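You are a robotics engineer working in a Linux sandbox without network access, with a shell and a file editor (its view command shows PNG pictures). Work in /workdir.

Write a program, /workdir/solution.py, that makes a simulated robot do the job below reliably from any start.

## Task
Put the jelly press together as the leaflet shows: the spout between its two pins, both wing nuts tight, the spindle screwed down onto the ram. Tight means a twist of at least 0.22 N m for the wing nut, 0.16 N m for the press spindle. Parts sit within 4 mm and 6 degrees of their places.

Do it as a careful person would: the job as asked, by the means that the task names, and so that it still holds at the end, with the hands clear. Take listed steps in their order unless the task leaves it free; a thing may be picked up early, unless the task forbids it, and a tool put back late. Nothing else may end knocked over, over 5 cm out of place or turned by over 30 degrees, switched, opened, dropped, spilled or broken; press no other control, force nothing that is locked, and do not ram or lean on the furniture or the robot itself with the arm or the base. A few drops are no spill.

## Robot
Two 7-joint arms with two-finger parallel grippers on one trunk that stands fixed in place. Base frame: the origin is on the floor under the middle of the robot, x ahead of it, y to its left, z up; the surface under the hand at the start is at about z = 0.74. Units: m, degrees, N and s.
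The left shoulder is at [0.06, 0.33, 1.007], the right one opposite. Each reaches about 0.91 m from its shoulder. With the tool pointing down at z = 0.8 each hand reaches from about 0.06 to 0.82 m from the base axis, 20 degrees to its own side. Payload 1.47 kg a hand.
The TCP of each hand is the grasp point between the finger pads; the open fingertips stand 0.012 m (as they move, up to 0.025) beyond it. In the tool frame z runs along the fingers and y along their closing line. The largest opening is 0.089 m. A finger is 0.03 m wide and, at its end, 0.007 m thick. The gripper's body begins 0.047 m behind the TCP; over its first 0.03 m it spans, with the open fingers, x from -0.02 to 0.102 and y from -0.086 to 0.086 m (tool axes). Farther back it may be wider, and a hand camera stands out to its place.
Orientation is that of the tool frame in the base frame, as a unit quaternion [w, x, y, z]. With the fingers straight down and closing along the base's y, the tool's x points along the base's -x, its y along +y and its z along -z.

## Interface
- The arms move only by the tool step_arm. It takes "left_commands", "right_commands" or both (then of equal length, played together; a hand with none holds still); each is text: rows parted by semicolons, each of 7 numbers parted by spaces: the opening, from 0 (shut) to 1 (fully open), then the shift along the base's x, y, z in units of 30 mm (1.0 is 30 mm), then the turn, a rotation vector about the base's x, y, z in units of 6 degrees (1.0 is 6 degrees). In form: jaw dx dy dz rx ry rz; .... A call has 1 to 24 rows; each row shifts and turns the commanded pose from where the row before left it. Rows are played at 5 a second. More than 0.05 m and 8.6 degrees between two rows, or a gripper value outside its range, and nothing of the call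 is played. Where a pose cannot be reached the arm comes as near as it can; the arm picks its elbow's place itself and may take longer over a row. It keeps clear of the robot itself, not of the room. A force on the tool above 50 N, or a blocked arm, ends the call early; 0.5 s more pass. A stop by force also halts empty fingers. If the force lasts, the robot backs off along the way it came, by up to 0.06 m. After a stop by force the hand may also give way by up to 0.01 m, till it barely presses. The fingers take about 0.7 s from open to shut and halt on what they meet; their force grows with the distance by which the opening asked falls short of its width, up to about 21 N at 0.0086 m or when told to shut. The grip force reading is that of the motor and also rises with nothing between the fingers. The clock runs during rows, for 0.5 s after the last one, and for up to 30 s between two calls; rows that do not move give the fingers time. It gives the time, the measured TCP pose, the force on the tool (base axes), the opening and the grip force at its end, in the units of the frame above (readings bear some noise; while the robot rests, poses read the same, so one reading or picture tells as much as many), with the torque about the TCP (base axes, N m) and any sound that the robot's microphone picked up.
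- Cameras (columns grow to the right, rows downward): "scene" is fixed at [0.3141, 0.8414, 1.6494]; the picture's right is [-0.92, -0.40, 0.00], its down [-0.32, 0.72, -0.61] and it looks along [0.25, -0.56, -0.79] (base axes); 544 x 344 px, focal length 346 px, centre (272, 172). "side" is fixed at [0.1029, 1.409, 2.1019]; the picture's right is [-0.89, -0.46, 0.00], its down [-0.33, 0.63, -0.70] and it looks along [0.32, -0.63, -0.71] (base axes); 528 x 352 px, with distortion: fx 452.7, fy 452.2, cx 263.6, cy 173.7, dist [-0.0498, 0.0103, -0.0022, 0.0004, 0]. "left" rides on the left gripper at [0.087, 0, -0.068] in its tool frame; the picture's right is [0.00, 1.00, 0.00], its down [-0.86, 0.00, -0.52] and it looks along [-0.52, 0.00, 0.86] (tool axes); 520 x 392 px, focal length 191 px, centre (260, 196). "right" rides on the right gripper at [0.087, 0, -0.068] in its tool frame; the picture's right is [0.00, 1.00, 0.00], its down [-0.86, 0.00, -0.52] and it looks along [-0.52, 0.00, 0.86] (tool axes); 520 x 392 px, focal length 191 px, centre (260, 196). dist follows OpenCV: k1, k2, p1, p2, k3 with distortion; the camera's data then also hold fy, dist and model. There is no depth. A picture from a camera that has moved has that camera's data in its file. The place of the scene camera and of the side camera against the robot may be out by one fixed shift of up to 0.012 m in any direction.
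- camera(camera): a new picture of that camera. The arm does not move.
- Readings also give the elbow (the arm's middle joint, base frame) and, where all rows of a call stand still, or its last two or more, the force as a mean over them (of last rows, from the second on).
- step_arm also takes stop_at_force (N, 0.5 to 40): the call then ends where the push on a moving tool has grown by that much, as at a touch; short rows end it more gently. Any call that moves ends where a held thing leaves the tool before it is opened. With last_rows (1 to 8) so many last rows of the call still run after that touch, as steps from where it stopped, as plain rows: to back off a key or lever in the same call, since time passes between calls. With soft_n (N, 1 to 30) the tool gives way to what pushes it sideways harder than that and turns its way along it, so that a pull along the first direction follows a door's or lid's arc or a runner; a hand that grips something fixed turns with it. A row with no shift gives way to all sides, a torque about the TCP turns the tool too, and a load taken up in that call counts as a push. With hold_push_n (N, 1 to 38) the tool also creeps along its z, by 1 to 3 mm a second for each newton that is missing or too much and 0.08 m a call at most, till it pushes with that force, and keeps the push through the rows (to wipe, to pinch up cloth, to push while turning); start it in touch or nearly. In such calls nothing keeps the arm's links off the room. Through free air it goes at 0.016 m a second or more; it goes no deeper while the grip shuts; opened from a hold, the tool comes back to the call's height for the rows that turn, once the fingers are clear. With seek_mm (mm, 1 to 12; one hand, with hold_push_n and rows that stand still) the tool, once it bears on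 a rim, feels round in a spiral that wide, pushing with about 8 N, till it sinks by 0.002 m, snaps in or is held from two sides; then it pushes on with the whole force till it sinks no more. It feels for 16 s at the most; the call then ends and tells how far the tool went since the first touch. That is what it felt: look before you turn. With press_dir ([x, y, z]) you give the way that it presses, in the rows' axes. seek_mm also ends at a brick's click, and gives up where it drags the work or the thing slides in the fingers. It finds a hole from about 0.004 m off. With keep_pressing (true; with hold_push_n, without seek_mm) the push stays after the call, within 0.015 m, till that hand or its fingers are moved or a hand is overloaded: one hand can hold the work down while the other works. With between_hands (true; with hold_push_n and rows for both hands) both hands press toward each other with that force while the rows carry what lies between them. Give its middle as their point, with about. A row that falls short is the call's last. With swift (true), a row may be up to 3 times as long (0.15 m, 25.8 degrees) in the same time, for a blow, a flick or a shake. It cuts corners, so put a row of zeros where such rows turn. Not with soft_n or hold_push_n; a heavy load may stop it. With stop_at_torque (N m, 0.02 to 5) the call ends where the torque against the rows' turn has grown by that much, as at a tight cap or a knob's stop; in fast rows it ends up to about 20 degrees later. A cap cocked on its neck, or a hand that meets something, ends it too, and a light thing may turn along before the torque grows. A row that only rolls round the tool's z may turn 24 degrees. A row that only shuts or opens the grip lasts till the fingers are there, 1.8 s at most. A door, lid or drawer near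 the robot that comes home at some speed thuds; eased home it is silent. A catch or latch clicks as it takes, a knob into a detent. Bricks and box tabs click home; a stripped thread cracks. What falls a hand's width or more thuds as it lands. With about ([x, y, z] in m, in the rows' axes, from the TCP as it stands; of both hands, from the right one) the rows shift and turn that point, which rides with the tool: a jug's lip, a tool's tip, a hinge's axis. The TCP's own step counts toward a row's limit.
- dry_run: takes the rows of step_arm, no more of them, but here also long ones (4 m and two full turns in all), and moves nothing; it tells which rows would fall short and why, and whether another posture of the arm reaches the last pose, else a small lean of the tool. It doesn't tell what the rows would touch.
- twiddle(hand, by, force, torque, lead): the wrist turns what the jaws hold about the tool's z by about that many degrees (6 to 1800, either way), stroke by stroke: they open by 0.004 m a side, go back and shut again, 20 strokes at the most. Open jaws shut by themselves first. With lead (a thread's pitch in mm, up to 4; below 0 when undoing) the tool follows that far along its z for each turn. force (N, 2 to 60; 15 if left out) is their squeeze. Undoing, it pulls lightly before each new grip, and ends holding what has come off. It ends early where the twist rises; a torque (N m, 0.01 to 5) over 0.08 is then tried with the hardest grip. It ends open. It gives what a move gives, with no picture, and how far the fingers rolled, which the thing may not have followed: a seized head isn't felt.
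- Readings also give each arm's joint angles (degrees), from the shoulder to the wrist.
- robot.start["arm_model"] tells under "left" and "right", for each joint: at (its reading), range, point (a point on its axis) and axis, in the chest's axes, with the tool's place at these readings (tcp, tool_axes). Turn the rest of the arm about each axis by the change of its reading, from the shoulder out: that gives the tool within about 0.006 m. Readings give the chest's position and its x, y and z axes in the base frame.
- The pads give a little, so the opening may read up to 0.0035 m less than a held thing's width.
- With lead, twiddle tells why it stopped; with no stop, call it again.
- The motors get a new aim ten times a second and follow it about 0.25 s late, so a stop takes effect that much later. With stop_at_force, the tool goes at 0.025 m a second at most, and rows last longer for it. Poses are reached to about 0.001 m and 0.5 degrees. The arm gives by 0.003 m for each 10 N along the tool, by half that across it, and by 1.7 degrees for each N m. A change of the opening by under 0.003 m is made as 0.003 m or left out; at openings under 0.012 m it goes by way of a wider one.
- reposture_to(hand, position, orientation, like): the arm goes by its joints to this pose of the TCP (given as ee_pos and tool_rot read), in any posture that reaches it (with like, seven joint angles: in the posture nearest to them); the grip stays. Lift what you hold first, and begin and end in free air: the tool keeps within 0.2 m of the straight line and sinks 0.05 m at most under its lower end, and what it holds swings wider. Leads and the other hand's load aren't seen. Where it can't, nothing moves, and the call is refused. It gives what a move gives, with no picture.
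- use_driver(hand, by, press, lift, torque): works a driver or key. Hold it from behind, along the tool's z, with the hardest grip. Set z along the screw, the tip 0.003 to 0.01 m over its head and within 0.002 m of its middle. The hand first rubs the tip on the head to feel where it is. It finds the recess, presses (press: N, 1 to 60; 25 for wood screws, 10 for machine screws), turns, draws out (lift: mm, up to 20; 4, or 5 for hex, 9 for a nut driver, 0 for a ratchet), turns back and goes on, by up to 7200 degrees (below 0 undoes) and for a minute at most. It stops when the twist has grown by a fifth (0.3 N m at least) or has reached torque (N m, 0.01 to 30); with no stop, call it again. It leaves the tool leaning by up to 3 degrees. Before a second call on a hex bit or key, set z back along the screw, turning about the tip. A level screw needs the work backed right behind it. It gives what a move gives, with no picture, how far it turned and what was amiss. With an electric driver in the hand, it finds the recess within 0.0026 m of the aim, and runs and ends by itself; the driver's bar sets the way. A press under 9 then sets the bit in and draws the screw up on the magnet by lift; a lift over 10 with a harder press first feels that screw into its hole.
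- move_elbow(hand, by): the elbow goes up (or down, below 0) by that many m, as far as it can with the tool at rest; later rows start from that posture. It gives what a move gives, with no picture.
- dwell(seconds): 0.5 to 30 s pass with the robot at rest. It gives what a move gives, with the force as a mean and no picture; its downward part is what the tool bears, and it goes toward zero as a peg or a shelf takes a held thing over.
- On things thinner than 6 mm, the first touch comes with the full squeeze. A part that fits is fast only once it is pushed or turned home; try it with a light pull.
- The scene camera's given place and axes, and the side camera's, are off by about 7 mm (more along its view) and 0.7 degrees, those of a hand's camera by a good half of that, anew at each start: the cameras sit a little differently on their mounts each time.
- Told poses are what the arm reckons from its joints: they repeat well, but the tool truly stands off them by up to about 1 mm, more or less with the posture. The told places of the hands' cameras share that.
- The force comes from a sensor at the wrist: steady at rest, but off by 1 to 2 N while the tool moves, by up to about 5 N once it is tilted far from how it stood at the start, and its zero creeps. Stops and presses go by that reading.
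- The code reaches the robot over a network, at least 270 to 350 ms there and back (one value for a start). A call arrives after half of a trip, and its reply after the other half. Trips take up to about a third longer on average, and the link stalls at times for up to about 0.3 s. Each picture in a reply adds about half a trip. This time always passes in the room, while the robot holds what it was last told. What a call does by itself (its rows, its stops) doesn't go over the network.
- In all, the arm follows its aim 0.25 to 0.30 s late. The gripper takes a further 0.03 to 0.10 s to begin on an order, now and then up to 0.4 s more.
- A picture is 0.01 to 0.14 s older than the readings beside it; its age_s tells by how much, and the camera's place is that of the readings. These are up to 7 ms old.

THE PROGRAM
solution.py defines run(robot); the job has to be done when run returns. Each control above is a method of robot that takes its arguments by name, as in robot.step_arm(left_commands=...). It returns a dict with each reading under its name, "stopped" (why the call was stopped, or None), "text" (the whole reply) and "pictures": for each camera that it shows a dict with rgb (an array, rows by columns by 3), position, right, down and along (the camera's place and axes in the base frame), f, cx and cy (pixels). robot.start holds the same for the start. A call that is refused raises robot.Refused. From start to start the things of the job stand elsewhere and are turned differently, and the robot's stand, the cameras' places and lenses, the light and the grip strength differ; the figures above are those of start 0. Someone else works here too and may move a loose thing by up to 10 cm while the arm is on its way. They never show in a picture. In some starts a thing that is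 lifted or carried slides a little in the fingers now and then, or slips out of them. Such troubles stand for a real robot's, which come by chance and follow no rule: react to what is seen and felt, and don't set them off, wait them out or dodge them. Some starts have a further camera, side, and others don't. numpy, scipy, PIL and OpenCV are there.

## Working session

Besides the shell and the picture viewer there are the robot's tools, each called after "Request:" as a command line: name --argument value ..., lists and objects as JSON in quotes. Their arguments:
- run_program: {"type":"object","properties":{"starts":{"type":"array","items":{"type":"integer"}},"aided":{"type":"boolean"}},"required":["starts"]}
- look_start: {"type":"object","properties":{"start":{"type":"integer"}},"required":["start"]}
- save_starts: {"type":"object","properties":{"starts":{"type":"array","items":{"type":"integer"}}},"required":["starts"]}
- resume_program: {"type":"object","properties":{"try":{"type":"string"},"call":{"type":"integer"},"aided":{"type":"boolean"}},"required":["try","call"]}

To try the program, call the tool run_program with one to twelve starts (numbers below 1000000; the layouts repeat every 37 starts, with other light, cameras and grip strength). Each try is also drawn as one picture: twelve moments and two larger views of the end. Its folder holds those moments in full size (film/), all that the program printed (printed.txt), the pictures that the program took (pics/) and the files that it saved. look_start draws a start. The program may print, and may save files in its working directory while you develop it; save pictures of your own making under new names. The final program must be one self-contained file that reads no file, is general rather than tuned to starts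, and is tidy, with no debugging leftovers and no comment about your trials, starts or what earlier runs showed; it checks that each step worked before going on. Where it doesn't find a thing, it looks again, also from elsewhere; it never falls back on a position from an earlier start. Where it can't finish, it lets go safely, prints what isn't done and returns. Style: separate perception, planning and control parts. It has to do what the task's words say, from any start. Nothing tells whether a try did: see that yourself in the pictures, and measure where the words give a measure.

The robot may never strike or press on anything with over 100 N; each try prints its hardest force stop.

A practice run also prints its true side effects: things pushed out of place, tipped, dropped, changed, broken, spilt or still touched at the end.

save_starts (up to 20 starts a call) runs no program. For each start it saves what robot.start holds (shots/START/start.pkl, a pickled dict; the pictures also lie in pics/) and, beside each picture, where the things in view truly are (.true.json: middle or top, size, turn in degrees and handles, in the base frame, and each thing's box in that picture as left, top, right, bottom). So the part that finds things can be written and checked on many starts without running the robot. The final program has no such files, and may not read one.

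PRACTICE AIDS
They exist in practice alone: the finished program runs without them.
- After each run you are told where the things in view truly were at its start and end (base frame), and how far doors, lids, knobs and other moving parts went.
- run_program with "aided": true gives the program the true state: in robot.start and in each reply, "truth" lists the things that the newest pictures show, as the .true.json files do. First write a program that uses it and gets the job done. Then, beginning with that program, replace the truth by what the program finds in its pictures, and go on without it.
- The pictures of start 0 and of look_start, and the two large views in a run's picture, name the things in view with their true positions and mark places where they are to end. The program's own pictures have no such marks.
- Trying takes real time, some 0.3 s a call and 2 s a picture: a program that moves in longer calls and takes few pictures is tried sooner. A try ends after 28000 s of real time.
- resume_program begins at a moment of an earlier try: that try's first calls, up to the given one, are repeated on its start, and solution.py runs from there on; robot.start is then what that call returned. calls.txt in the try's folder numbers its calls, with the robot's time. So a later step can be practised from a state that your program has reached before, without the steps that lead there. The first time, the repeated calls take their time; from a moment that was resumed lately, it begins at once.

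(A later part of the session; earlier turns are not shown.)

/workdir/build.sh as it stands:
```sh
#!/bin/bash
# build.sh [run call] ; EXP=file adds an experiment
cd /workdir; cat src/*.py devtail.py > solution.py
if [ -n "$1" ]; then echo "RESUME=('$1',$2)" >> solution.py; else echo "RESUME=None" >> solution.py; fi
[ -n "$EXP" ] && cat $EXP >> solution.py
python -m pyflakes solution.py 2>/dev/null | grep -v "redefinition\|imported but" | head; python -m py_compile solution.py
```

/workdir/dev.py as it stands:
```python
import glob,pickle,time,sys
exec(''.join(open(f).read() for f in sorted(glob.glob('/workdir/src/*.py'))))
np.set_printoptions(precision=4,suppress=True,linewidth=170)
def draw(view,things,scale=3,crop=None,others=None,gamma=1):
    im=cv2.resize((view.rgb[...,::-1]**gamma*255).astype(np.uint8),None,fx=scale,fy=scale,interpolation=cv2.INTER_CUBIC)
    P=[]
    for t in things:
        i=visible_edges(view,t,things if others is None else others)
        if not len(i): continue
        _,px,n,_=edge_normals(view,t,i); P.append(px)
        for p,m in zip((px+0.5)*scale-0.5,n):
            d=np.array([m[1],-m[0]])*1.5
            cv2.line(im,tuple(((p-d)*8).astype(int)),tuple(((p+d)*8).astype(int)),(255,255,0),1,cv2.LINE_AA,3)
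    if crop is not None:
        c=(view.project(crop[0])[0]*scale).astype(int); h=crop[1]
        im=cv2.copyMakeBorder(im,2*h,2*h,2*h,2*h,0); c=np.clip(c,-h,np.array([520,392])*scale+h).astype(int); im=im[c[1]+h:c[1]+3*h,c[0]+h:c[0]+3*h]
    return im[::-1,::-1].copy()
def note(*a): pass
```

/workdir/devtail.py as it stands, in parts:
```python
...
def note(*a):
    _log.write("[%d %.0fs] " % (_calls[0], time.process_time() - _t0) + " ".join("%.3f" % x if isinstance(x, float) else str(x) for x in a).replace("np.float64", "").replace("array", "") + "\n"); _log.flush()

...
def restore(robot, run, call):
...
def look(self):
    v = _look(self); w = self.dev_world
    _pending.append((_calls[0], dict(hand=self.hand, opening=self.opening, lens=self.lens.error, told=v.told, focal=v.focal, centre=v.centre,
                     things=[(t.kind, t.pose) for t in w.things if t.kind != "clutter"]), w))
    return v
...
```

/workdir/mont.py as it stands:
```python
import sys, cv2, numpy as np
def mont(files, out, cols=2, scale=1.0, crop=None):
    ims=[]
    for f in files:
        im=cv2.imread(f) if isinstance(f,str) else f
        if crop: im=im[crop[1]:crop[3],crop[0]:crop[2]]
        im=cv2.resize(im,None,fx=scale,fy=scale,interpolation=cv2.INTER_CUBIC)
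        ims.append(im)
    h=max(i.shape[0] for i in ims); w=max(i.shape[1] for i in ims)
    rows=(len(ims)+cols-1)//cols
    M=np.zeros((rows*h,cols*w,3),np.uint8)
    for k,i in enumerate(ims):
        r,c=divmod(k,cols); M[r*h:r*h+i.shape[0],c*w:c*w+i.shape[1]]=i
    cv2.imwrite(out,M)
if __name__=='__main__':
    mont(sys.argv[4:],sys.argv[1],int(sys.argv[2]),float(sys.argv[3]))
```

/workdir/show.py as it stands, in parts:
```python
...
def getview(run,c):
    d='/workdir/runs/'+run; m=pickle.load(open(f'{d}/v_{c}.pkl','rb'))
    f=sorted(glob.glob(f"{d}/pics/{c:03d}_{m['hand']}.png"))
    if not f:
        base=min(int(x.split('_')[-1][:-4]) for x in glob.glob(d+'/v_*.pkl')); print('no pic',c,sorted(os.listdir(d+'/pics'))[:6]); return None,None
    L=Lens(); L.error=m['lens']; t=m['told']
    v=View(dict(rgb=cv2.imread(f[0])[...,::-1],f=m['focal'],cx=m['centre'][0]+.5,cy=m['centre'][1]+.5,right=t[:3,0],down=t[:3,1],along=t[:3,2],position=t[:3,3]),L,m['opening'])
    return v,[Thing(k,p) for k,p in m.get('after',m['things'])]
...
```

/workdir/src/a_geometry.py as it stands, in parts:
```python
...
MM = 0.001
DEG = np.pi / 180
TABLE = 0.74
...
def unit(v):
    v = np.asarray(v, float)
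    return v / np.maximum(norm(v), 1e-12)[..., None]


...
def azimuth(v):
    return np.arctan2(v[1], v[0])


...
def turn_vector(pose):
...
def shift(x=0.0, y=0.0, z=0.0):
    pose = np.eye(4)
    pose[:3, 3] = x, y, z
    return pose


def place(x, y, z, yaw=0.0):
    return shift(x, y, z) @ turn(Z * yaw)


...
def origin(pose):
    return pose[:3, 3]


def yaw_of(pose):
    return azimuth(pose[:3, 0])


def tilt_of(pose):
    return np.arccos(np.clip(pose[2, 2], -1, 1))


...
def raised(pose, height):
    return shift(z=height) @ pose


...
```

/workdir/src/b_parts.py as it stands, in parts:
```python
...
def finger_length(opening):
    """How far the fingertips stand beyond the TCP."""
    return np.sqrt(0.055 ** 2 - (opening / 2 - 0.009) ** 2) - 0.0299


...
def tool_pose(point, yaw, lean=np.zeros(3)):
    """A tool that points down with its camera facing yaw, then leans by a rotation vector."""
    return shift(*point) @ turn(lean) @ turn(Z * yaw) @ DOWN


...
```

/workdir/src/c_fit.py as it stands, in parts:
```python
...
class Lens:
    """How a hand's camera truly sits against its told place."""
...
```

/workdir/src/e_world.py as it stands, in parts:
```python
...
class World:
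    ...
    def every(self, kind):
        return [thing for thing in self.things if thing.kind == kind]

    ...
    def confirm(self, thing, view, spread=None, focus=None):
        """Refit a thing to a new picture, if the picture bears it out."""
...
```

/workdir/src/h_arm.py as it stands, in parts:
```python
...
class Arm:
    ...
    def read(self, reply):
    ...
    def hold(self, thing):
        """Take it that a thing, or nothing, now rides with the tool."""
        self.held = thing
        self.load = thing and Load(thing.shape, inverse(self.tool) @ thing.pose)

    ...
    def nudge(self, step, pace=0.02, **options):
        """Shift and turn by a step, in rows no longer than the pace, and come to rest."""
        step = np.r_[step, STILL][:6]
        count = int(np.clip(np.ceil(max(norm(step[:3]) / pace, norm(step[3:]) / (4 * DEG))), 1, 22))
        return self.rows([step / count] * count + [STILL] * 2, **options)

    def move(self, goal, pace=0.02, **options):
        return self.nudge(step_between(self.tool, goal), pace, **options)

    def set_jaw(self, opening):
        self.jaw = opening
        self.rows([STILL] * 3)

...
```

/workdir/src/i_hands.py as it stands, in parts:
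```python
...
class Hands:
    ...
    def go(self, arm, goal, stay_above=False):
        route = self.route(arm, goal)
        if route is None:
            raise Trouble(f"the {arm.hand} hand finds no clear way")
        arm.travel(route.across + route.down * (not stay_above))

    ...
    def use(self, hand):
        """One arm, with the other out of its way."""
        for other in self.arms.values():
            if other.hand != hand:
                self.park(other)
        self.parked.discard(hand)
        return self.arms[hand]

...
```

```bash
cd /workdir && python - <<'E'
s=open('devtail.py').read()
s=s.replace("told=v.told, focal=v.focal, centre=v.centre,","told=v.told, focal=v.focal, centre=v.centre, png=cv2.imencode('.png', (v.rgb[..., ::-1] * 255).round().astype(np.uint8))[1],")
open('devtail.py','w').write(s)
s=open('show.py').read()
a=s.index("    f=sorted(glob"); b=s.index("    L=Lens()")
s=s[:a]+s[b:]
s=s.replace("cv2.imread(f[0])","cv2.imdecode(m['png'],1)")
open('show.py','w').write(s)
E
ls runs; ls runs/012*; cat runs/012*/log.txt | tail -40; cat runs/011_start117/log.txt | tail -60
```

```text
003_start14
004_start0
005_start33
006_start70
007_start70
008_start74
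008_start88
009_start111
009_start125
010_start113
010_start114
010_start117
010_start119
010_start123
010_start126
010_start134
010_start137
010_start142
010_start143
010_start145
010_start147
011_start117
011_start142
012_start117
calls.txt
ck_109.pkl
ck_125.pkl
ck_141.pkl
ck_36.pkl
ck_46.pkl
ck_61.pkl
ck_77.pkl
ck_93.pkl
film
film.png
log.txt
pics
printed.txt
solution.py
v_104.pkl
v_106.pkl
v_109.pkl
v_111.pkl
v_113.pkl
v_120.pkl
v_122.pkl
v_125.pkl
v_127.pkl
v_129.pkl
v_136.pkl
v_138.pkl
v_141.pkl
v_143.pkl
v_145.pkl
v_152.pkl
v_154.pkl
v_157.pkl
v_38.pkl
v_40.pkl
v_42.pkl
v_44.pkl
v_46.pkl
v_48.pkl
v_50.pkl
v_57.pkl
v_59.pkl
v_61.pkl
v_63.pkl
v_65.pkl
v_72.pkl
v_74.pkl
v_77.pkl
v_79.pkl
v_81.pkl
v_88.pkl
v_90.pkl
v_93.pkl
v_95.pkl
v_97.pkl
[119 8s]    . l 19x[  3.7 -65.4 179.2  18.1  10.   56.8]  p [536.6 568.5 979.7] F [-0.3, -0.1, -0.3] T [0.01, -0.03, -0.01] w88.7  
[121 8s]    . l 16x[-28.4  -9.    0.3  -0.1   0.1  95. ]  p [508.5 558.5 980.4] F [-0.3, -0.3, -0.3] T [0.05, -0.04, -0.01] w88.7  
[123 8s]    . l 22x[  20.1  -18.     0.     0.6    0.3 -155.7]  p [528.9 540.4 979.9] F [-0.3, 0.0, -0.4] T [0.01, -0.04, 0.01] w88.7  
[124 8s]    . l 10x[  7.4  -6.7   0.1  -0.2   0.4 -59. ]  p [537.2 533.3 980.3] F [0.0, 0.1, -0.3] T [0.0, 0.0, 0.01] w88.7  
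[125 9s] found pan [((0.7), ([0.528, 0.55 , 0.75 ]), 0)]
[125 9s] CHECKPOINT pan
[125 9s] TAKE left pan [0.528 0.55  0.75 ] lean 18.435 width 0.004 opening 0.018
[126 9s]    . l 11x[ -4.3  99.1   0.  -19.1   9.1  61.9]  p [532.6 632.4 980.4] F [0.2, -0.3, -0.3] T [0.03, 0.04, -0.01] w17.6  
[127 9s] confirm pan 0.690 [0.073 0.131 0.   ] [0.    0.    0.198]
[128 9s]    . l 13x[   0.     0.1 -180.     0.2   -0.1   -0. ]  p [532.9 631.7 799.7] F [-0.1, -0.2, -0.5] T [0.0, 0.0, 0.01] w17.6  
[129 9s] confirm pan 0.500 [-0.072  0.271  0.   ] [ 0.     0.    -0.105]
[130 9s]    . l 3x[-0.2  1.1 -3.3 -0.2 -0.1  0.1]  p [532.2 633.5 796.6] F [-0.2, -0.1, -0.5] T [0.0, -0.02, 0.01] w17.6  
[131 9s]    . l 8x[  0.5  -0.7 -26.9   0.1   0.2   0.2] {'stop_at_force': 6} p [532.6 633.2 770. ] F [0.0, 0.0, -0.5] T [-0.03, 0.01, 0.0] w17.6  
[132 9s]    . l 3x[0. 0. 0. 0. 0. 0.]  p [532.4 632.8 769.8] F [-0.6, -0.5, -0.4] T [0.27, 0.09, 0.01] w9.5  
[133 9s]    . l 3x[0. 0. 0. 0. 0. 0.]  p [532.4 632.9 769.7] F [-0.1, -0.1, -0.2] T [0.02, 0.0, 0.01] w18.4  
[134 9s]    . l 4x[ 0.   0.  30.6  0.   0.   0. ]  p [532.6 632.3 800.2] F [0.0, -0.1, -0.3] T [0.02, 0.01, 0.0] w18.4  
[134 9s] LOST the pan is not where it was
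[135 9s]    . l 19x[  5.4 -64.7 179.8  17.9  10.2  55.5]  p [538.3 568.1 980.7] F [-0.2, 0.3, -0.4] T [-0.04, -0.02, 0.01] w88.7  
[137 9s]    . l 16x[-28.5  -9.4  -0.7   0.2   0.1  94.9]  p [509.3 558.9 979.3] F [-0.1, -0.1, -0.6] T [0.03, -0.01, 0.0] w88.7  
[139 9s]    . l 22x[  20.7  -18.8    0.7    0.     0.  -155.6]  p [531.1 540.7 980.3] F [-0.3, 0.1, -0.3] T [0.01, -0.04, 0.0] w88.7  
[140 9s]    . l 10x[  6.8  -7.7  -0.3  -0.2  -0.1 -59.1]  p [538.5 532.2 979.7] F [-0.3, -0.1, 0.0] T [0.03, -0.02, 0.0] w88.7  
[141 10s] found pan [((0.69), ([0.529, 0.549, 0.75 ]), 0)]
[141 10s] CHECKPOINT pan
[141 10s] TAKE left pan [0.529 0.549 0.75 ] lean 18.435 width 0.004 opening 0.018
[142 10s]    . l 11x[ -5.8  99.5   0.  -18.9   8.9  63.2]  p [532.  631.9 979.8] F [-0.1, -0.1, -0.3] T [0.01, 0.01, 0.01] w17.6  
[143 10s] confirm pan 0.690 [-0.276  0.541  0.   ] [0.    0.    0.121]
[144 10s]    . l 12x[   0.2    0.3 -179.4    0.1   -0.2   -0. ]  p [532.5 631.6 800.3] F [-0.3, -0.1, -0.5] T [0.02, -0.04, 0.01] w17.6  
[145 10s] confirm pan 0.510 [ 0.344 -0.346  0.   ] [ 0.     0.    -0.015]
[146 10s]    . l 3x[ 0.1  0.3 -3.9  0.1 -0.1  0.1]  p [533.  632.2 797.2] F [-0.2, -0.1, -0.4] T [0.0, -0.02, 0.01] w17.6  
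[147 10s]    . l 8x[ -0.4  -0.3 -27.4  -0.1   0.4   0.1] {'stop_at_force': 6} p [532.  632.3 769.3] F [-0.2, -0.2, -0.5] T [0.03, -0.02, 0.01] w17.6  
[148 10s]    . l 3x[0. 0. 0. 0. 0. 0.]  p [532.  632.5 769.5] F [-0.3, 0.2, -0.6] T [0.33, 0.02, -0.01] w9.5  
[149 10s]    . l 3x[0. 0. 0. 0. 0. 0.]  p [532.  632.2 769.3] F [-0.3, -0.1, -0.2] T [0.01, -0.03, 0.02] w18.0  
[150 10s]    . l 4x[ 0.   0.  30.6  0.   0.   0. ]  p [531.5 631.9 799.8] F [-0.1, -0.2, -0.3] T [0.04, 0.0, 0.01] w18.0  
[150 10s] LOST the pan is not where it was
[151 10s]    . l 20x[  8.1 -65.3 180.2  17.7  10.2  54.5]  p [539.8 565.9 979.7] F [-0.2, 0.0, -0.4] T [0.01, -0.02, 0.0] w88.7  
[153 10s]    . l 16x[-28.4  -8.2   0.3   0.1  -0.2  95.2]  p [511.5 558.1 980.3] F [0.0, -0.4, -0.4] T [0.07, 0.0, 0.0] w88.7  
[155 10s]    . l 22x[  20.3  -18.9    0.     0.2   -0.2 -155.8]  p [532.6 539.6 980.5] F [-0.6, -0.5, -0.8] T [0.09, -0.07, 0.0] w88.7  
[156 10s]    . l 10x[  6.9  -7.6  -0.5   0.2  -0.1 -59.5]  p [539.7 532.4 979.6] F [0.0, 0.0, -0.4] T [0.0, 0.0, 0.01] w88.7  
[157 11s] found pan [((0.7), ([0.531, 0.549, 0.75 ]), 0)]
[157 11s] TROUBLE the pan is not fitted
[1 0s]    . l 3x[0. 0. 0. 0. 0. 0.]  p [ 384.2  257.2 1063.3] F [0.0, -0.2, 0.0] T [0.02, 0.0, 0.0] w88.7  
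[2 0s]    . r 3x[0. 0. 0. 0. 0. 0.]  p [ 385.4  -69.1 1078.2] F [0.2, 0.1, -0.1] T [-0.02, 0.03, 0.0] w88.7  
[3 0s]    . r 21x[ -85.4 -480.9    1.8    0.     0.  -129.9]  p [ 300.2 -549.7 1079.3] F [0.4, 0.8, -0.1] T [-0.13, 0.06, 0.0] w88.7  
[4 0s]    . l 22x[ 57.6 152.    0.   -0.3  -0.2 157.5]  p [ 441.5  408.5 1063.5] F [0.2, -0.3, 0.1] T [0.06, 0.02, 0.01] w88.7  
[5 0s]    . l 22x[ 60.6 159.9  -0.2  -0.3   0.  164.8]  p [ 500.8  567.7 1063.7] F [-0.3, -0.3, -0.2] T [0.06, -0.05, 0.0] w88.7  
[6 0s]    . l 5x[ 9.5 22.4 -3.7  0.1 -0.  22.6]  p [ 510.5  589.7 1059.5] F [-0.2, 0.0, 0.0] T [0.01, -0.03, 0.0] w88.7  
[8 0s]    . l 15x[ 86.4  50.4   0.5  -0.1   0.3 -89.9]  p [ 596.7  640.1 1060.2] F [0.0, -0.3, 0.0] T [0.05, 0.0, 0.01] w88.7  
[10 0s]    . l 13x[  83.3 -310.    -0.2   -0.3   -0.   -74.7]  p [ 679.8  330.3 1059.9] F [0.1, -0.2, -0.1] T [0.02, 0.02, 0.0] w88.7  
[12 0s]    . l 11x[ -20.9 -160.7    0.1    0.3   -0.3  -60.1]  p [ 658.4  169.5 1059.6] F [0.3, -0.3, -0.1] T [0.04, 0.04, 0.0] w88.7  
[14 0s]    . l 19x[-358.4  380.5   20.4   -0.    -0.1    9.8]  p [ 300.3  550.4 1080.4] F [-0.3, -0.3, -0.1] T [0.04, -0.04, 0.0] w88.7  
[15 0s]    . r 16x[379.8 219.8 -19.3   0.    0.1 -95.1]  p [ 679.9 -329.8 1060.1] F [0.6, 0.3, -0.4] T [-0.05, 0.08, 0.01] w88.7  
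[17 0s]    . r 8x[-21.  160.4  -0.1  -0.2  -0.1 -30. ]  p [ 659.7 -169.4 1059.9] F [0.3, 0.3, -0.5] T [-0.06, 0.03, 0.01] w88.7  
[19 1s]    . r 15x[-0.8 -0.   0.1  0.1  0.1 89.8]  p [ 657.7 -169.5 1061.1] F [0.4, 0.4, -0.4] T [-0.07, 0.06, 0.0] w88.7  
[21 1s]    . r 23x[-177.7 -160.4   -1.1    0.4    0.1 -149.6]  p [ 480.3 -329.8 1059.7] F [0.2, 0.4, -0.2] T [-0.06, 0.03, 0.0] w88.7  
[23 1s]    . r 22x[-144.2 -176.2   20.3   -0.6    0.2  148. ]  p [ 336.  -505.3 1079.7] F [0.5, 0.2, -0.5] T [-0.03, 0.08, 0.0] w88.7  
[24 1s]    . r 7x[-36.  -44.7   0.3  -0.2   0.3  36.8]  p [ 300.6 -550.4 1079.9] F [0.4, 0.0, -0.1] T [-0.01, 0.06, -0.01] w88.7  
[25 1s]    . l 22x[ 26.6 -43.7   0.   -0.8  -0.1 155.6]  p [ 327.4  506.3 1080.3] F [-0.1, 0.4, 0.3] T [-0.06, -0.01, -0.01] w88.7  
[26 1s]    . l 11x[  9.7 -16.2 -20.3  -0.1   0.3  59.1]  p [ 337.6  489.7 1060.2] F [0.0, -0.4, 0.1] T [0.07, 0.0, 0.0] w88.7  
[28 1s]    . l 13x[160.8 278.8  -0.2  -0.1  -0.1 -74.5]  p [ 498.2  769.1 1059.9] F [0.0, -0.3, 0.1] T [0.06, 0.0, 0.0] w88.7  
[30 1s]    . l 13x[ 160.7 -278.5    0.1   -0.2   -0.3  -30.3]  p [ 659.8  489.6 1059.8] F [0.0, -0.2, 0.0] T [0.04, 0.0, 0.01] w88.7  
[32 1s]    . l 8x[  20.2 -159.5    0.2    0.2    0.3  -14.9]  p [ 679.3  330.3 1059.9] F [0.0, 0.0, 0.0] T [0.0, 0.01, 0.0] w88.7  
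[34 1s]    . l 22x[ -61.8 -232.7    0.1   -0.3   -0.3 -157.3]  p [ 618.6   96.7 1060.1] F [0.1, -0.3, 0.0] T [0.04, 0.02, -0.01] w88.7  
[35 1s]    . l 9x[-21.7 -76.6  -0.1   0.1   0.  -52.7]  p [ 597.4   21.1 1060.5] F [0.0, -0.1, -0.2] T [0.02, 0.01, -0.01] w88.7  
[36 11s] found stand [((0.5), ([0.616, 0.249, 0.845]), 0)]
[36 13s] found yoke [((0.52), ([0.422, 0.245, 0.751]), 0)]
[36 15s] found ring [((0.56), ([0.71 , 0.478, 0.749]), 0)]
[36 17s] found rack [((0.37), ([0.479, 0.016, 0.751]), 0)]
[36 19s] found board [((0.32), ([ 0.546, -0.142,  0.758]), 0), ((0.11), ([ 0.434, -0.109,  0.758]), 0)]
[36 21s] found hoop [((0.36), ([0.72 , 0.001, 0.748]), 0)]
[36 25s] found pan [((0.46), ([0.455, 0.532, 0.75 ]), 0)]
[36 41s] found stave [((0.63), ([0.474, 0.243, 0.788]), 0), ((0.63), ([0.756, 0.268, 0.788]), 0), ((0.58), ([0.581, 0.052, 0.788]), 0), ((0.55), ([ 0.604, -0.002,  0.788]), 0), ((0.53), ([ 0.575, -0.229,  0.788]), 0), ((0.47), ([ 0.445, -0.07 ,  0.788]), 0), ((0.46), ([ 0.526, -0.29 ,  0.788]), 0), ((0.44), ([ 0.379, -0.053,  0.788]), 0), ((0.42), ([0.381, 0.062, 0.756]), 90), ((0.15), ([0.581, 0.027, 0.758]), 90)]
[36 42s] found ram [((0.67), ([0.682, 0.696, 0.788]), 0)]
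[36 44s] found spindle [((0.46), ([ 0.751, -0.152,  0.764]), 90), ((0.02), ([ 0.638, -0.139,  0.788]), 0)]
[36 47s] found washer [((0.77), ([ 0.55 , -0.14 ,  0.759]), 0), ((0.77), ([ 0.593, -0.14 ,  0.759]), 0)]
[36 47s] CHECKPOINT pan
[36 47s] TAKE left pan [0.454 0.531 0.75 ] lean 18.434948822922017 width 0.0040999999999999995 opening 0.018099999999999998
[37 47s]    . l 19x[-189.3  441.1    0.     1.4  -27.   122.4]  p [ 408.3  461.4 1059.8] F [-0.2, -0.4, 0.2] T [0.05, -0.02, 0.01] w17.6  
[38 47s] confirm pan 0.52 [-0.585 -0.064  0.   ] [ 0.     0.    -0.739]
[39 47s]    . l 16x[  -1.6    1.3 -259.4    0.2   -0.3   -0.8]  p [407.  461.8 800.8] F [0.0, -0.1, 0.4] T [0.01, 0.01, 0.01] w17.6  
[40 47s] confirm pan 0.06 [0.553 0.041 0.   ] [ 0.     0.    -0.362]
[40 47s] TROUBLE the pan is not where it was
```

View /workdir/start0/pics/000_scene.png

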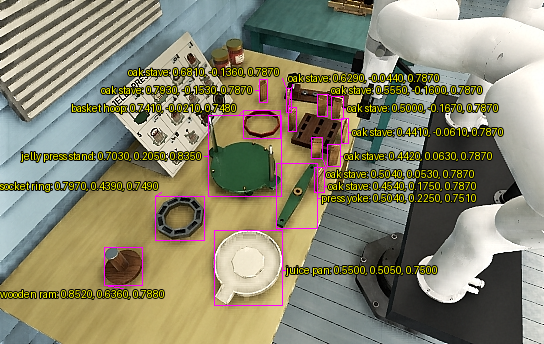

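```bash
cd /workdir && head -5 runs/012_start117/calls.txt && sed -n 58,63p runs/012_start117/calls.txt | cut -c1-150 && cat > e1.py <<'E'

def experiment(robot):
    job = restore(robot, "012_start117", 61)
    arm = job.use("left"); pan, = job.world.every("pan")
    out = unit((origin(pan.pose) - arm.chain.shoulder) * (1, 1, 0))
    side = np.cross(Z, out)
    for lean, z in ((0, 3), (0, 8), (9, 3), (-8, 3), (0, 3)):
        yaw = azimuth(out) + np.pi
        tip = origin(pan.pose) + side * 0.087 + Z * z * MM
        tool = tool_pose(tip, yaw, -out * lean * DEG)
        tool = tool @ shift(z=-finger_length(0.004))
        arm.jaw = 0.024
        job.go(arm, raised(tool, 0.035))
        job.world.confirm(pan, arm.look())
        tip = origin(pan.pose) + side * 0.087 + Z * z * MM
        tool = tool_pose(tip, yaw, -out * lean * DEG) @ shift(z=-finger_length(0.004))
        note("LEAN", lean, z, tool[:3, 2] @ side)
        arm.move(tool, 0.005, stop_at_force=6)
        arm.set_jaw(0); arm.set_jaw(0)
        arm.look()
        if lean == 0 and z == 3:
            arm.hold(pan)
            arm.nudge(Z * 0.03, 0.005)
            job.look(arm)
            arm.robot.dwell(seconds=3)
            job.look(arm)
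            note("PAN", origin(pan.pose), turn_vector(pan.pose) / DEG, tilt_of(pan.pose) / DEG)
            arm.nudge(-Z * 0.03, 0.005, stop_at_force=5)
            arm.hold(None)
            pan.pose = place(*origin(pan.pose)[:2], TABLE, yaw_of(pan.pose))
        arm.set_jaw(0.024)
        arm.nudge(Z * 0.035)
E
EXP=e1.py ./build.sh
```

```text
1 1.4 s step_arm
2 2.8 s step_arm
3 8.1 s step_arm
4 13.5 s step_arm
5 18.8 s step_arm
58 145.9 s step_arm
59 146.2 s camera
60 151.1 s step_arm
61 151.4 s camera
62 156.3 s step_arm
63 156.7 s camera
```

Request:
resume_program --try "012_start117" --call 61

```text
start 117: the program ran to its end; ended at 239 s after 50 calls; force stops 0; side effects: none; picture: runs/013_start117/film.png
truly, at the start (base frame, m): jelly press stand middle [0.615, 0.25, 0.835], turned -90.0 degrees; juice pan middle [0.46, 0.546, 0.75], turned -141.0 degrees; socket ring middle [0.712, 0.478, 0.749], turned -86.0 degrees; oak stave middle [0.604, -0.001, 0.787], turned -142.0 degrees; oak stave middle [0.38, -0.053, 0.787], turned 96.0 degrees; oak stave middle [0.756, 0.268, 0.787], turned 94.0 degrees; oak stave middle [0.581, 0.053, 0.787], turned 4.0 degrees; oak stave middle [0.444, -0.07, 0.787], turned -175.0 degrees; oak stave middle [0.474, 0.244, 0.787], turned 94.0 degrees; oak stave middle [0.382, 0.062, 0.755], turned 104.0 degrees; oak stave middle [0.575, -0.23, 0.787], turned 0.0 degrees; oak stave middle [0.527, -0.29, 0.787], turned 122.0 degrees; basket hoop middle [0.723, 0.006, 0.748], turned -20.0 degrees; wooden ram middle [0.682, 0.696, 0.788], turned 57.0 degrees; press yoke middle [0.423, 0.247, 0.751], turned -93.0 degrees; thick washer middle [0.551, -0.14, 0.758], turned -90.0 degrees
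truly, at the end (base frame, m): jelly press stand middle [0.615, 0.25, 0.835], turned -90.0 degrees; juice pan middle [0.537, 0.553, 0.75], turned -135.0 degrees; socket ring middle [0.712, 0.478, 0.749], turned -86.0 degrees; oak stave middle [0.604, -0.001, 0.787], turned -142.0 degrees; oak stave middle [0.38, -0.053, 0.787], turned 96.0 degrees; oak stave middle [0.756, 0.268, 0.787], turned 94.0 degrees; oak stave middle [0.581, 0.053, 0.787], turned 4.0 degrees; oak stave middle [0.444, -0.07, 0.787], turned -175.0 degrees; oak stave middle [0.474, 0.244, 0.787], turned 94.0 degrees; oak stave middle [0.382, 0.062, 0.755], turned 104.0 degrees; oak stave middle [0.575, -0.23, 0.787], turned 0.0 degrees; oak stave middle [0.527, -0.29, 0.787], turned 122.0 degrees; basket hoop middle [0.723, 0.006, 0.748], turned -20.0 degrees; wooden ram middle [0.682, 0.696, 0.788], turned 57.0 degrees; press yoke middle [0.423, 0.247, 0.751], turned -93.0 degrees; thick washer middle [0.551, -0.14, 0.758], turned -90.0 degrees
```

```bash
cd /workdir && cat runs/013_start117/log.txt | cut -c1-190; export OMP_NUM_THREADS=1; python show.py 013_start117 $(ls runs/013_start117/v_* | sed 's/.*v_//;s/.pkl//' | sort -n | head -4 | paste -sd,) 1.7
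```

```text
[62 0s]    . l 23x[ -41.2  111.4 -177.1    0.3    0.3   84.1]  p [497.5 620.3 802.7] F [-0.1, -0.4, 0.1] T [0.07, -0.01, 0.0] w24.5  
[63 1s] confirm pan 0.580 [-0.303  0.167  0.   ] [0.    0.    0.198]
[63 1s] LEAN 0 3 0.000
[64 1s]    . l 10x[ -0.5   0.4 -35.    0.1  -0.3   0.4] {'stop_at_force': 6} p [497.1 621.7 782.3] F [0.2, -0.4, 0.6] T [0.1, 0.06, 0.01] w24.5 stopped in row 7 (left hand): the force on the
[65 1s]    . l 3x[0. 0. 0. 0. 0. 0.]  p [497.9 621.3 784.1] F [0.6, 0.3, 3.7] T [0.07, 0.03, 0.0] w0.0  
[66 1s]    . l 3x[0. 0. 0. 0. 0. 0.]  p [497.9 621.3 784.1] F [0.8, 0.2, 3.7] T [0.08, 0.05, 0.01] w0.0  
[68 1s]    . l 8x[ 0.  0. 30.  0.  0.  0.]  p [497.3 620.8 793.5] F [-0.1, -0.3, 0.0] T [0.05, -0.02, 0.01] w0.0 stopped in row 3 (left hand): the held thing left the tool; the commanded pos
[69 1s] confirm pan 0.120 [0.056 0.32  0.095] [ 0.082 -0.448  0.203]
[70 1s]    . r dwell {'seconds': 3} p [ 300.5 -550.2 1079.9] F [0.4, -0.1, -0.6] T [0.01, 0.06, 0.0] w88.7  
[71 1s] confirm pan 0.120 [ 0.11   0.285 -0.077] [ 0.277 -0.596  0.187]
[71 1s] PAN [0.532 0.542 0.75 ] [ -0.996  -0.961 130.378] 1.104
[72 1s]    . l 8x[  0.   0. -30.   0.   0.   0.] {'stop_at_force': 5} p [497.6 621.1 784.2] F [0.1, -0.5, -0.1] T [0.07, 0.01, 0.0] w0.0 stopped in row 4 (left hand): the force on the tool c
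[73 1s]    . l 3x[0. 0. 0. 0. 0. 0.]  p [497.6 621.1 784.2] F [0.0, -0.3, 0.1] T [0.05, 0.0, 0.0] w23.9  
[74 1s]    . l 4x[ 0.  0. 35.  0.  0.  0.]  p [497.6 620.6 819. ] F [-0.2, -0.1, -0.4] T [0.03, -0.03, 0.0] w23.9  
[75 1s]    . l 10x[ -0.5   0.6 -11.4   0.   -0.1  -0.1]  p [496.9 621.6 807.4] F [0.0, -0.4, 0.0] T [0.06, 0.0, 0.01] w23.9  
[76 1s] confirm pan 0.250 [ 0.523 -0.133  0.   ] [0.    0.    0.304]
[76 1s] LEAN 0 8 0.000
[77 1s]    . l 9x[  0.8  -0.4 -34.8   0.   -0.1  -0.1] {'stop_at_force': 6} p [497.5 620.9 780.8] F [-0.3, -0.2, 0.5] T [0.03, 0.0, 0.0] w23.9 stopped in row 7 (left hand): the force on the 
[78 1s]    . l 3x[0. 0. 0. 0. 0. 0.]  p [498.5 621.  784.1] F [0.1, -1.4, 5.9] T [-0.01, 0.01, 0.0] w0.0  
[79 1s]    . l 3x[0. 0. 0. 0. 0. 0.]  p [498.5 621.  784.1] F [0.2, -1.5, 5.7] T [0.01, 0.03, -0.01] w0.0  
[81 1s]    . l 3x[0. 0. 0. 0. 0. 0.]  p [498.3 621.  784.2] F [0.0, -0.4, -0.2] T [0.06, 0.01, 0.0] w23.9  
[82 1s]    . l 4x[ 0.  0. 35.  0.  0.  0.]  p [497.1 620.7 815.6] F [-0.2, -0.5, -0.3] T [0.08, -0.02, 0.0] w23.9  
[83 1s]    . l 12x[ -1.    4.  -13.3  -8.2  -3.7  -0.1]  p [496.9 624.8 802.4] F [-0.2, -0.1, 0.1] T [0.02, -0.02, 0.0] w23.9  
[84 1s] confirm pan 0.150 [ 0.551 -0.17   0.   ] [ 0.     0.    -0.024]
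[84 1s] LEAN 9 3 -0.156
[85 1s]    . l 10x[ -0.3  -0.3 -35.   -0.2   0.    0.2] {'stop_at_force': 6} p [496.3 625.9 781.3] F [-0.1, -0.2, -0.3] T [0.02, -0.01, 0.01] w23.9 stopped in row 7 (left hand): the force on
[86 1s]    . l 3x[0. 0. 0. 0. 0. 0.]  p [497.9 624.5 784. ] F [0.3, -1.0, 4.0] T [0.0, 0.03, 0.01] w0.0  
[87 1s]    . l 3x[0. 0. 0. 0. 0. 0.]  p [497.9 624.5 784. ] F [0.2, -1.0, 3.9] T [0.01, 0.01, 0.01] w0.0  
[89 1s]    . l 3x[0. 0. 0. 0. 0. 0.]  p [497.7 624.5 784. ] F [-0.1, -0.5, -0.4] T [0.07, 0.0, 0.0] w23.9  
[90 1s]    . l 4x[ 0.  0. 35.  0.  0.  0.]  p [496.4 624.7 816.1] F [-0.1, -0.3, -0.6] T [0.03, -0.02, 0.0] w23.9  
[91 1s]    . l 13x[  3.2  -6.8 -13.7  15.7   7.2   0.1]  p [499.9 618.3 802.8] F [0.2, -0.3, -0.1] T [0.04, 0.03, 0.01] w23.9  
[92 1s] confirm pan 0.160 [ 0.657 -0.12   0.   ] [ 0.     0.    -0.098]
[92 1s] LEAN -8 3 0.139
[93 1s]    . l 10x[  0.3  -0.6 -35.4   0.1  -0.1  -0.2] {'stop_at_force': 6} p [500.  617.9 776.8] F [-0.4, 0.2, 0.6] T [0.06, 0.02, 0.01] w23.9 stopped in row 8 (left hand): the force on th
[94 1s]    . l 3x[0. 0. 0. 0. 0. 0.]  p [502.4 616.  784.1] F [0.0, -0.2, -0.1] T [0.02, 0.01, 0.0] w0.0 stopped in row 3 (left hand): the held thing left the tool; the commanded pose is now
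[95 1s]    . l 3x[0. 0. 0. 0. 0. 0.]  p [502.6 616.2 784.1] F [0.0, -0.6, 0.2] T [0.05, 0.02, 0.0] w0.0  
[97 1s]    . l 3x[0. 0. 0. 0. 0. 0.]  p [502.6 616.2 784.1] F [0.0, -0.3, -0.2] T [0.05, 0.01, 0.0] w23.9  
[98 1s]    . l 4x[ 0.  0. 35.  0.  0.  0.]  p [502.1 616.5 819. ] F [-0.1, -0.2, 0.0] T [0.03, -0.01, -0.01] w23.9  
[99 1s]    . l 11x[ -3.3   4.3 -16.3  -7.6  -2.9   0.1]  p [499.6 620.5 802.1] F [0.0, -0.5, -0.1] T [0.08, 0.0, 0.0] w23.9  
[100 1s] confirm pan 0.170 [0.512 0.229 0.   ] [0.    0.    0.262]
[100 1s] LEAN 0 3 0.000
[101 1s]    . l 9x[ -0.2   0.6 -34.4   0.    0.    0. ] {'stop_at_force': 6} p [499.8 621.5 780.3] F [0.0, 0.1, 0.0] T [0.03, 0.01, 0.0] w23.9 stopped in row 7 (left hand): the force on the 
[102 1s]    . l 3x[0. 0. 0. 0. 0. 0.]  p [501.4 621.1 784.1] F [1.1, -0.2, 6.4] T [-0.03, 0.04, 0.0] w0.0  
[103 1s]    . l 3x[0. 0. 0. 0. 0. 0.]  p [501.4 621.1 784.1] F [0.9, -0.2, 6.7] T [-0.02, 0.01, 0.0] w0.0  
[105 1s]    . l 8x[ 0.  0. 30.  0.  0.  0.]  p [498.9 621.7 794.3] F [-0.3, -0.3, -0.3] T [0.04, -0.02, 0.0] w0.0 stopped in row 3 (left hand): the held thing left the tool; the commanded po
[106 1s] confirm pan 0.060 [0.587 0.289 0.114] [-0.112 -0.233  0.196]
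[106 1s] HELD NOT CONFIRMED
[107 1s]    . r dwell {'seconds': 3} p [ 300.6 -550.1 1079.9] F [0.3, 0.1, -0.1] T [-0.01, 0.04, 0.01] w88.7  
[108 1s] confirm pan 0.070 [-0.101  0.116 -0.143] [-0.185  0.869  0.159]
[108 1s] HELD NOT CONFIRMED
[108 1s] PAN [0.532 0.542 0.75 ] [  0.317   0.056 130.937] 0.256
[109 1s]    . l 8x[  0.   0. -30.   0.   0.   0.] {'stop_at_force': 5} p [499.7 621.6 784.2] F [-0.3, -0.2, 0.6] T [0.05, -0.01, 0.02] w0.0 stopped in row 4 (left hand): the force on the too
[110 1s]    . l 3x[0. 0. 0. 0. 0. 0.]  p [499.7 621.6 784.2] F [-0.4, -0.4, -0.1] T [0.08, -0.04, 0.0] w23.9  
[111 1s]    . l 4x[ 0.  0. 35.  0.  0.  0.]  p [498.8 621.4 819. ] F [0.0, -0.2, -0.5] T [0.04, 0.0, 0.0] w23.9  
```

View /workdir/v/a.png

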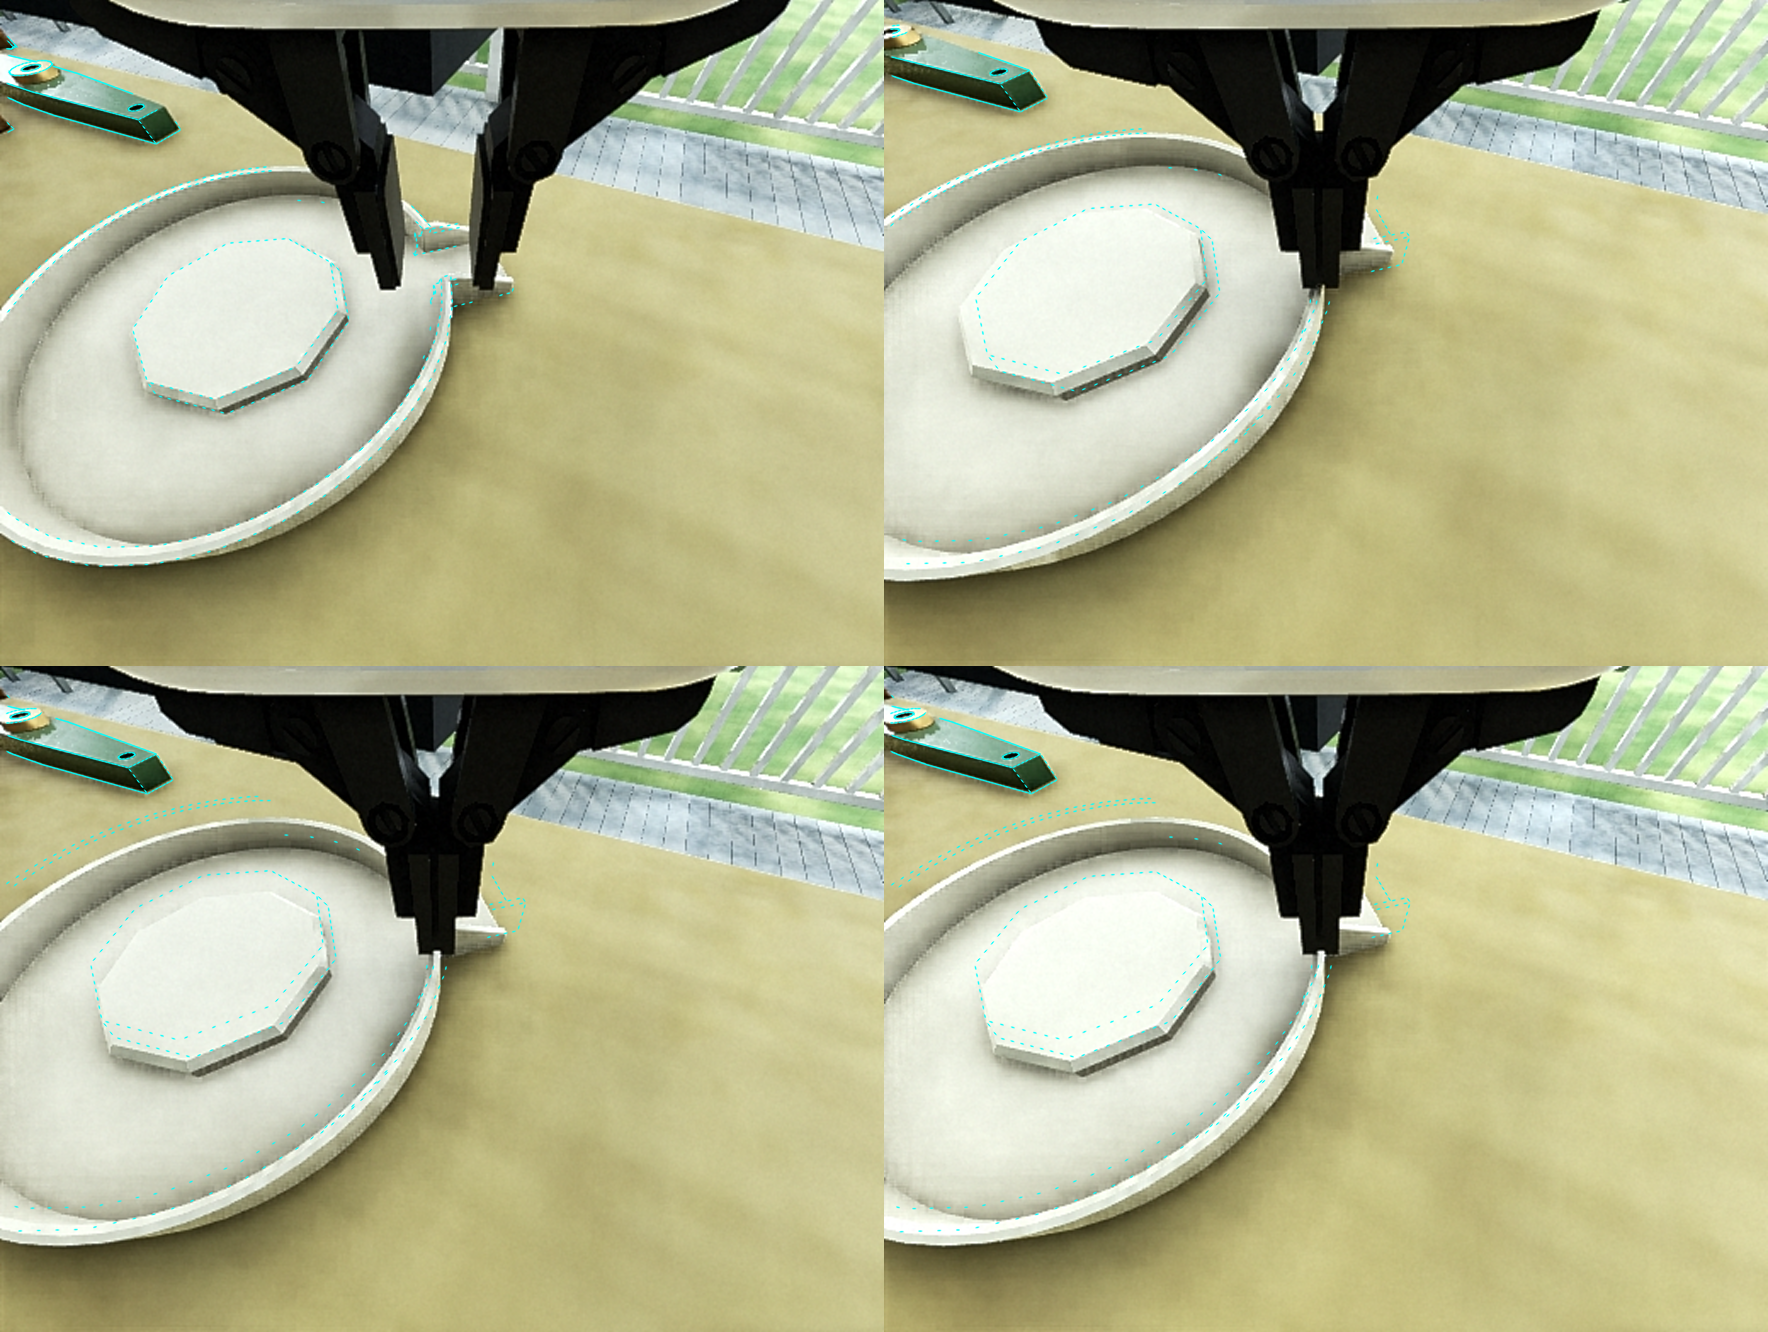

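```bash
cd /workdir && sed -i 's/side = np.cross(Z, out)/side = -np.cross(Z, out)/; s/-out \* lean \* DEG/out * lean * DEG/g; s/arm.robot.dwell(seconds=3)/arm.set_jaw(0)/' e1.py && EXP=e1.py ./build.sh
```

```text
(no output)
```

Request:
resume_program --try "012_start117" --call 61

```text
start 117: the program ran to its end; ended at 239 s after 50 calls; force stops 0; side effects: none; picture: runs/014_start117/film.png
truly, at the start (base frame, m): jelly press stand middle [0.615, 0.25, 0.835], turned -90.0 degrees; juice pan middle [0.46, 0.546, 0.75], turned -141.0 degrees; socket ring middle [0.712, 0.478, 0.749], turned -86.0 degrees; oak stave middle [0.604, -0.001, 0.787], turned -142.0 degrees; oak stave middle [0.38, -0.053, 0.787], turned 96.0 degrees; oak stave middle [0.756, 0.268, 0.787], turned 94.0 degrees; oak stave middle [0.581, 0.053, 0.787], turned 4.0 degrees; oak stave middle [0.444, -0.07, 0.787], turned -175.0 degrees; oak stave middle [0.474, 0.244, 0.787], turned 94.0 degrees; oak stave middle [0.382, 0.062, 0.755], turned 104.0 degrees; oak stave middle [0.575, -0.23, 0.787], turned 0.0 degrees; oak stave middle [0.527, -0.29, 0.787], turned 122.0 degrees; basket hoop middle [0.723, 0.006, 0.748], turned -20.0 degrees; wooden ram middle [0.682, 0.696, 0.788], turned 57.0 degrees; press yoke middle [0.423, 0.247, 0.751], turned -93.0 degrees; thick washer middle [0.551, -0.14, 0.758], turned -90.0 degrees
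truly, at the end (base frame, m): jelly press stand middle [0.615, 0.25, 0.835], turned -90.0 degrees; juice pan middle [0.527, 0.558, 0.75], turned -143.0 degrees; socket ring middle [0.712, 0.478, 0.749], turned -86.0 degrees; oak stave middle [0.604, -0.001, 0.787], turned -142.0 degrees; oak stave middle [0.38, -0.053, 0.787], turned 96.0 degrees; oak stave middle [0.756, 0.268, 0.787], turned 94.0 degrees; oak stave middle [0.581, 0.053, 0.787], turned 4.0 degrees; oak stave middle [0.444, -0.07, 0.787], turned -175.0 degrees; oak stave middle [0.474, 0.244, 0.787], turned 94.0 degrees; oak stave middle [0.382, 0.062, 0.755], turned 104.0 degrees; oak stave middle [0.575, -0.23, 0.787], turned 0.0 degrees; oak stave middle [0.527, -0.29, 0.787], turned 122.0 degrees; basket hoop middle [0.723, 0.006, 0.748], turned -20.0 degrees; wooden ram middle [0.682, 0.696, 0.788], turned 57.0 degrees; press yoke middle [0.423, 0.247, 0.751], turned -93.0 degrees; thick washer middle [0.551, -0.14, 0.758], turned -90.0 degrees
```

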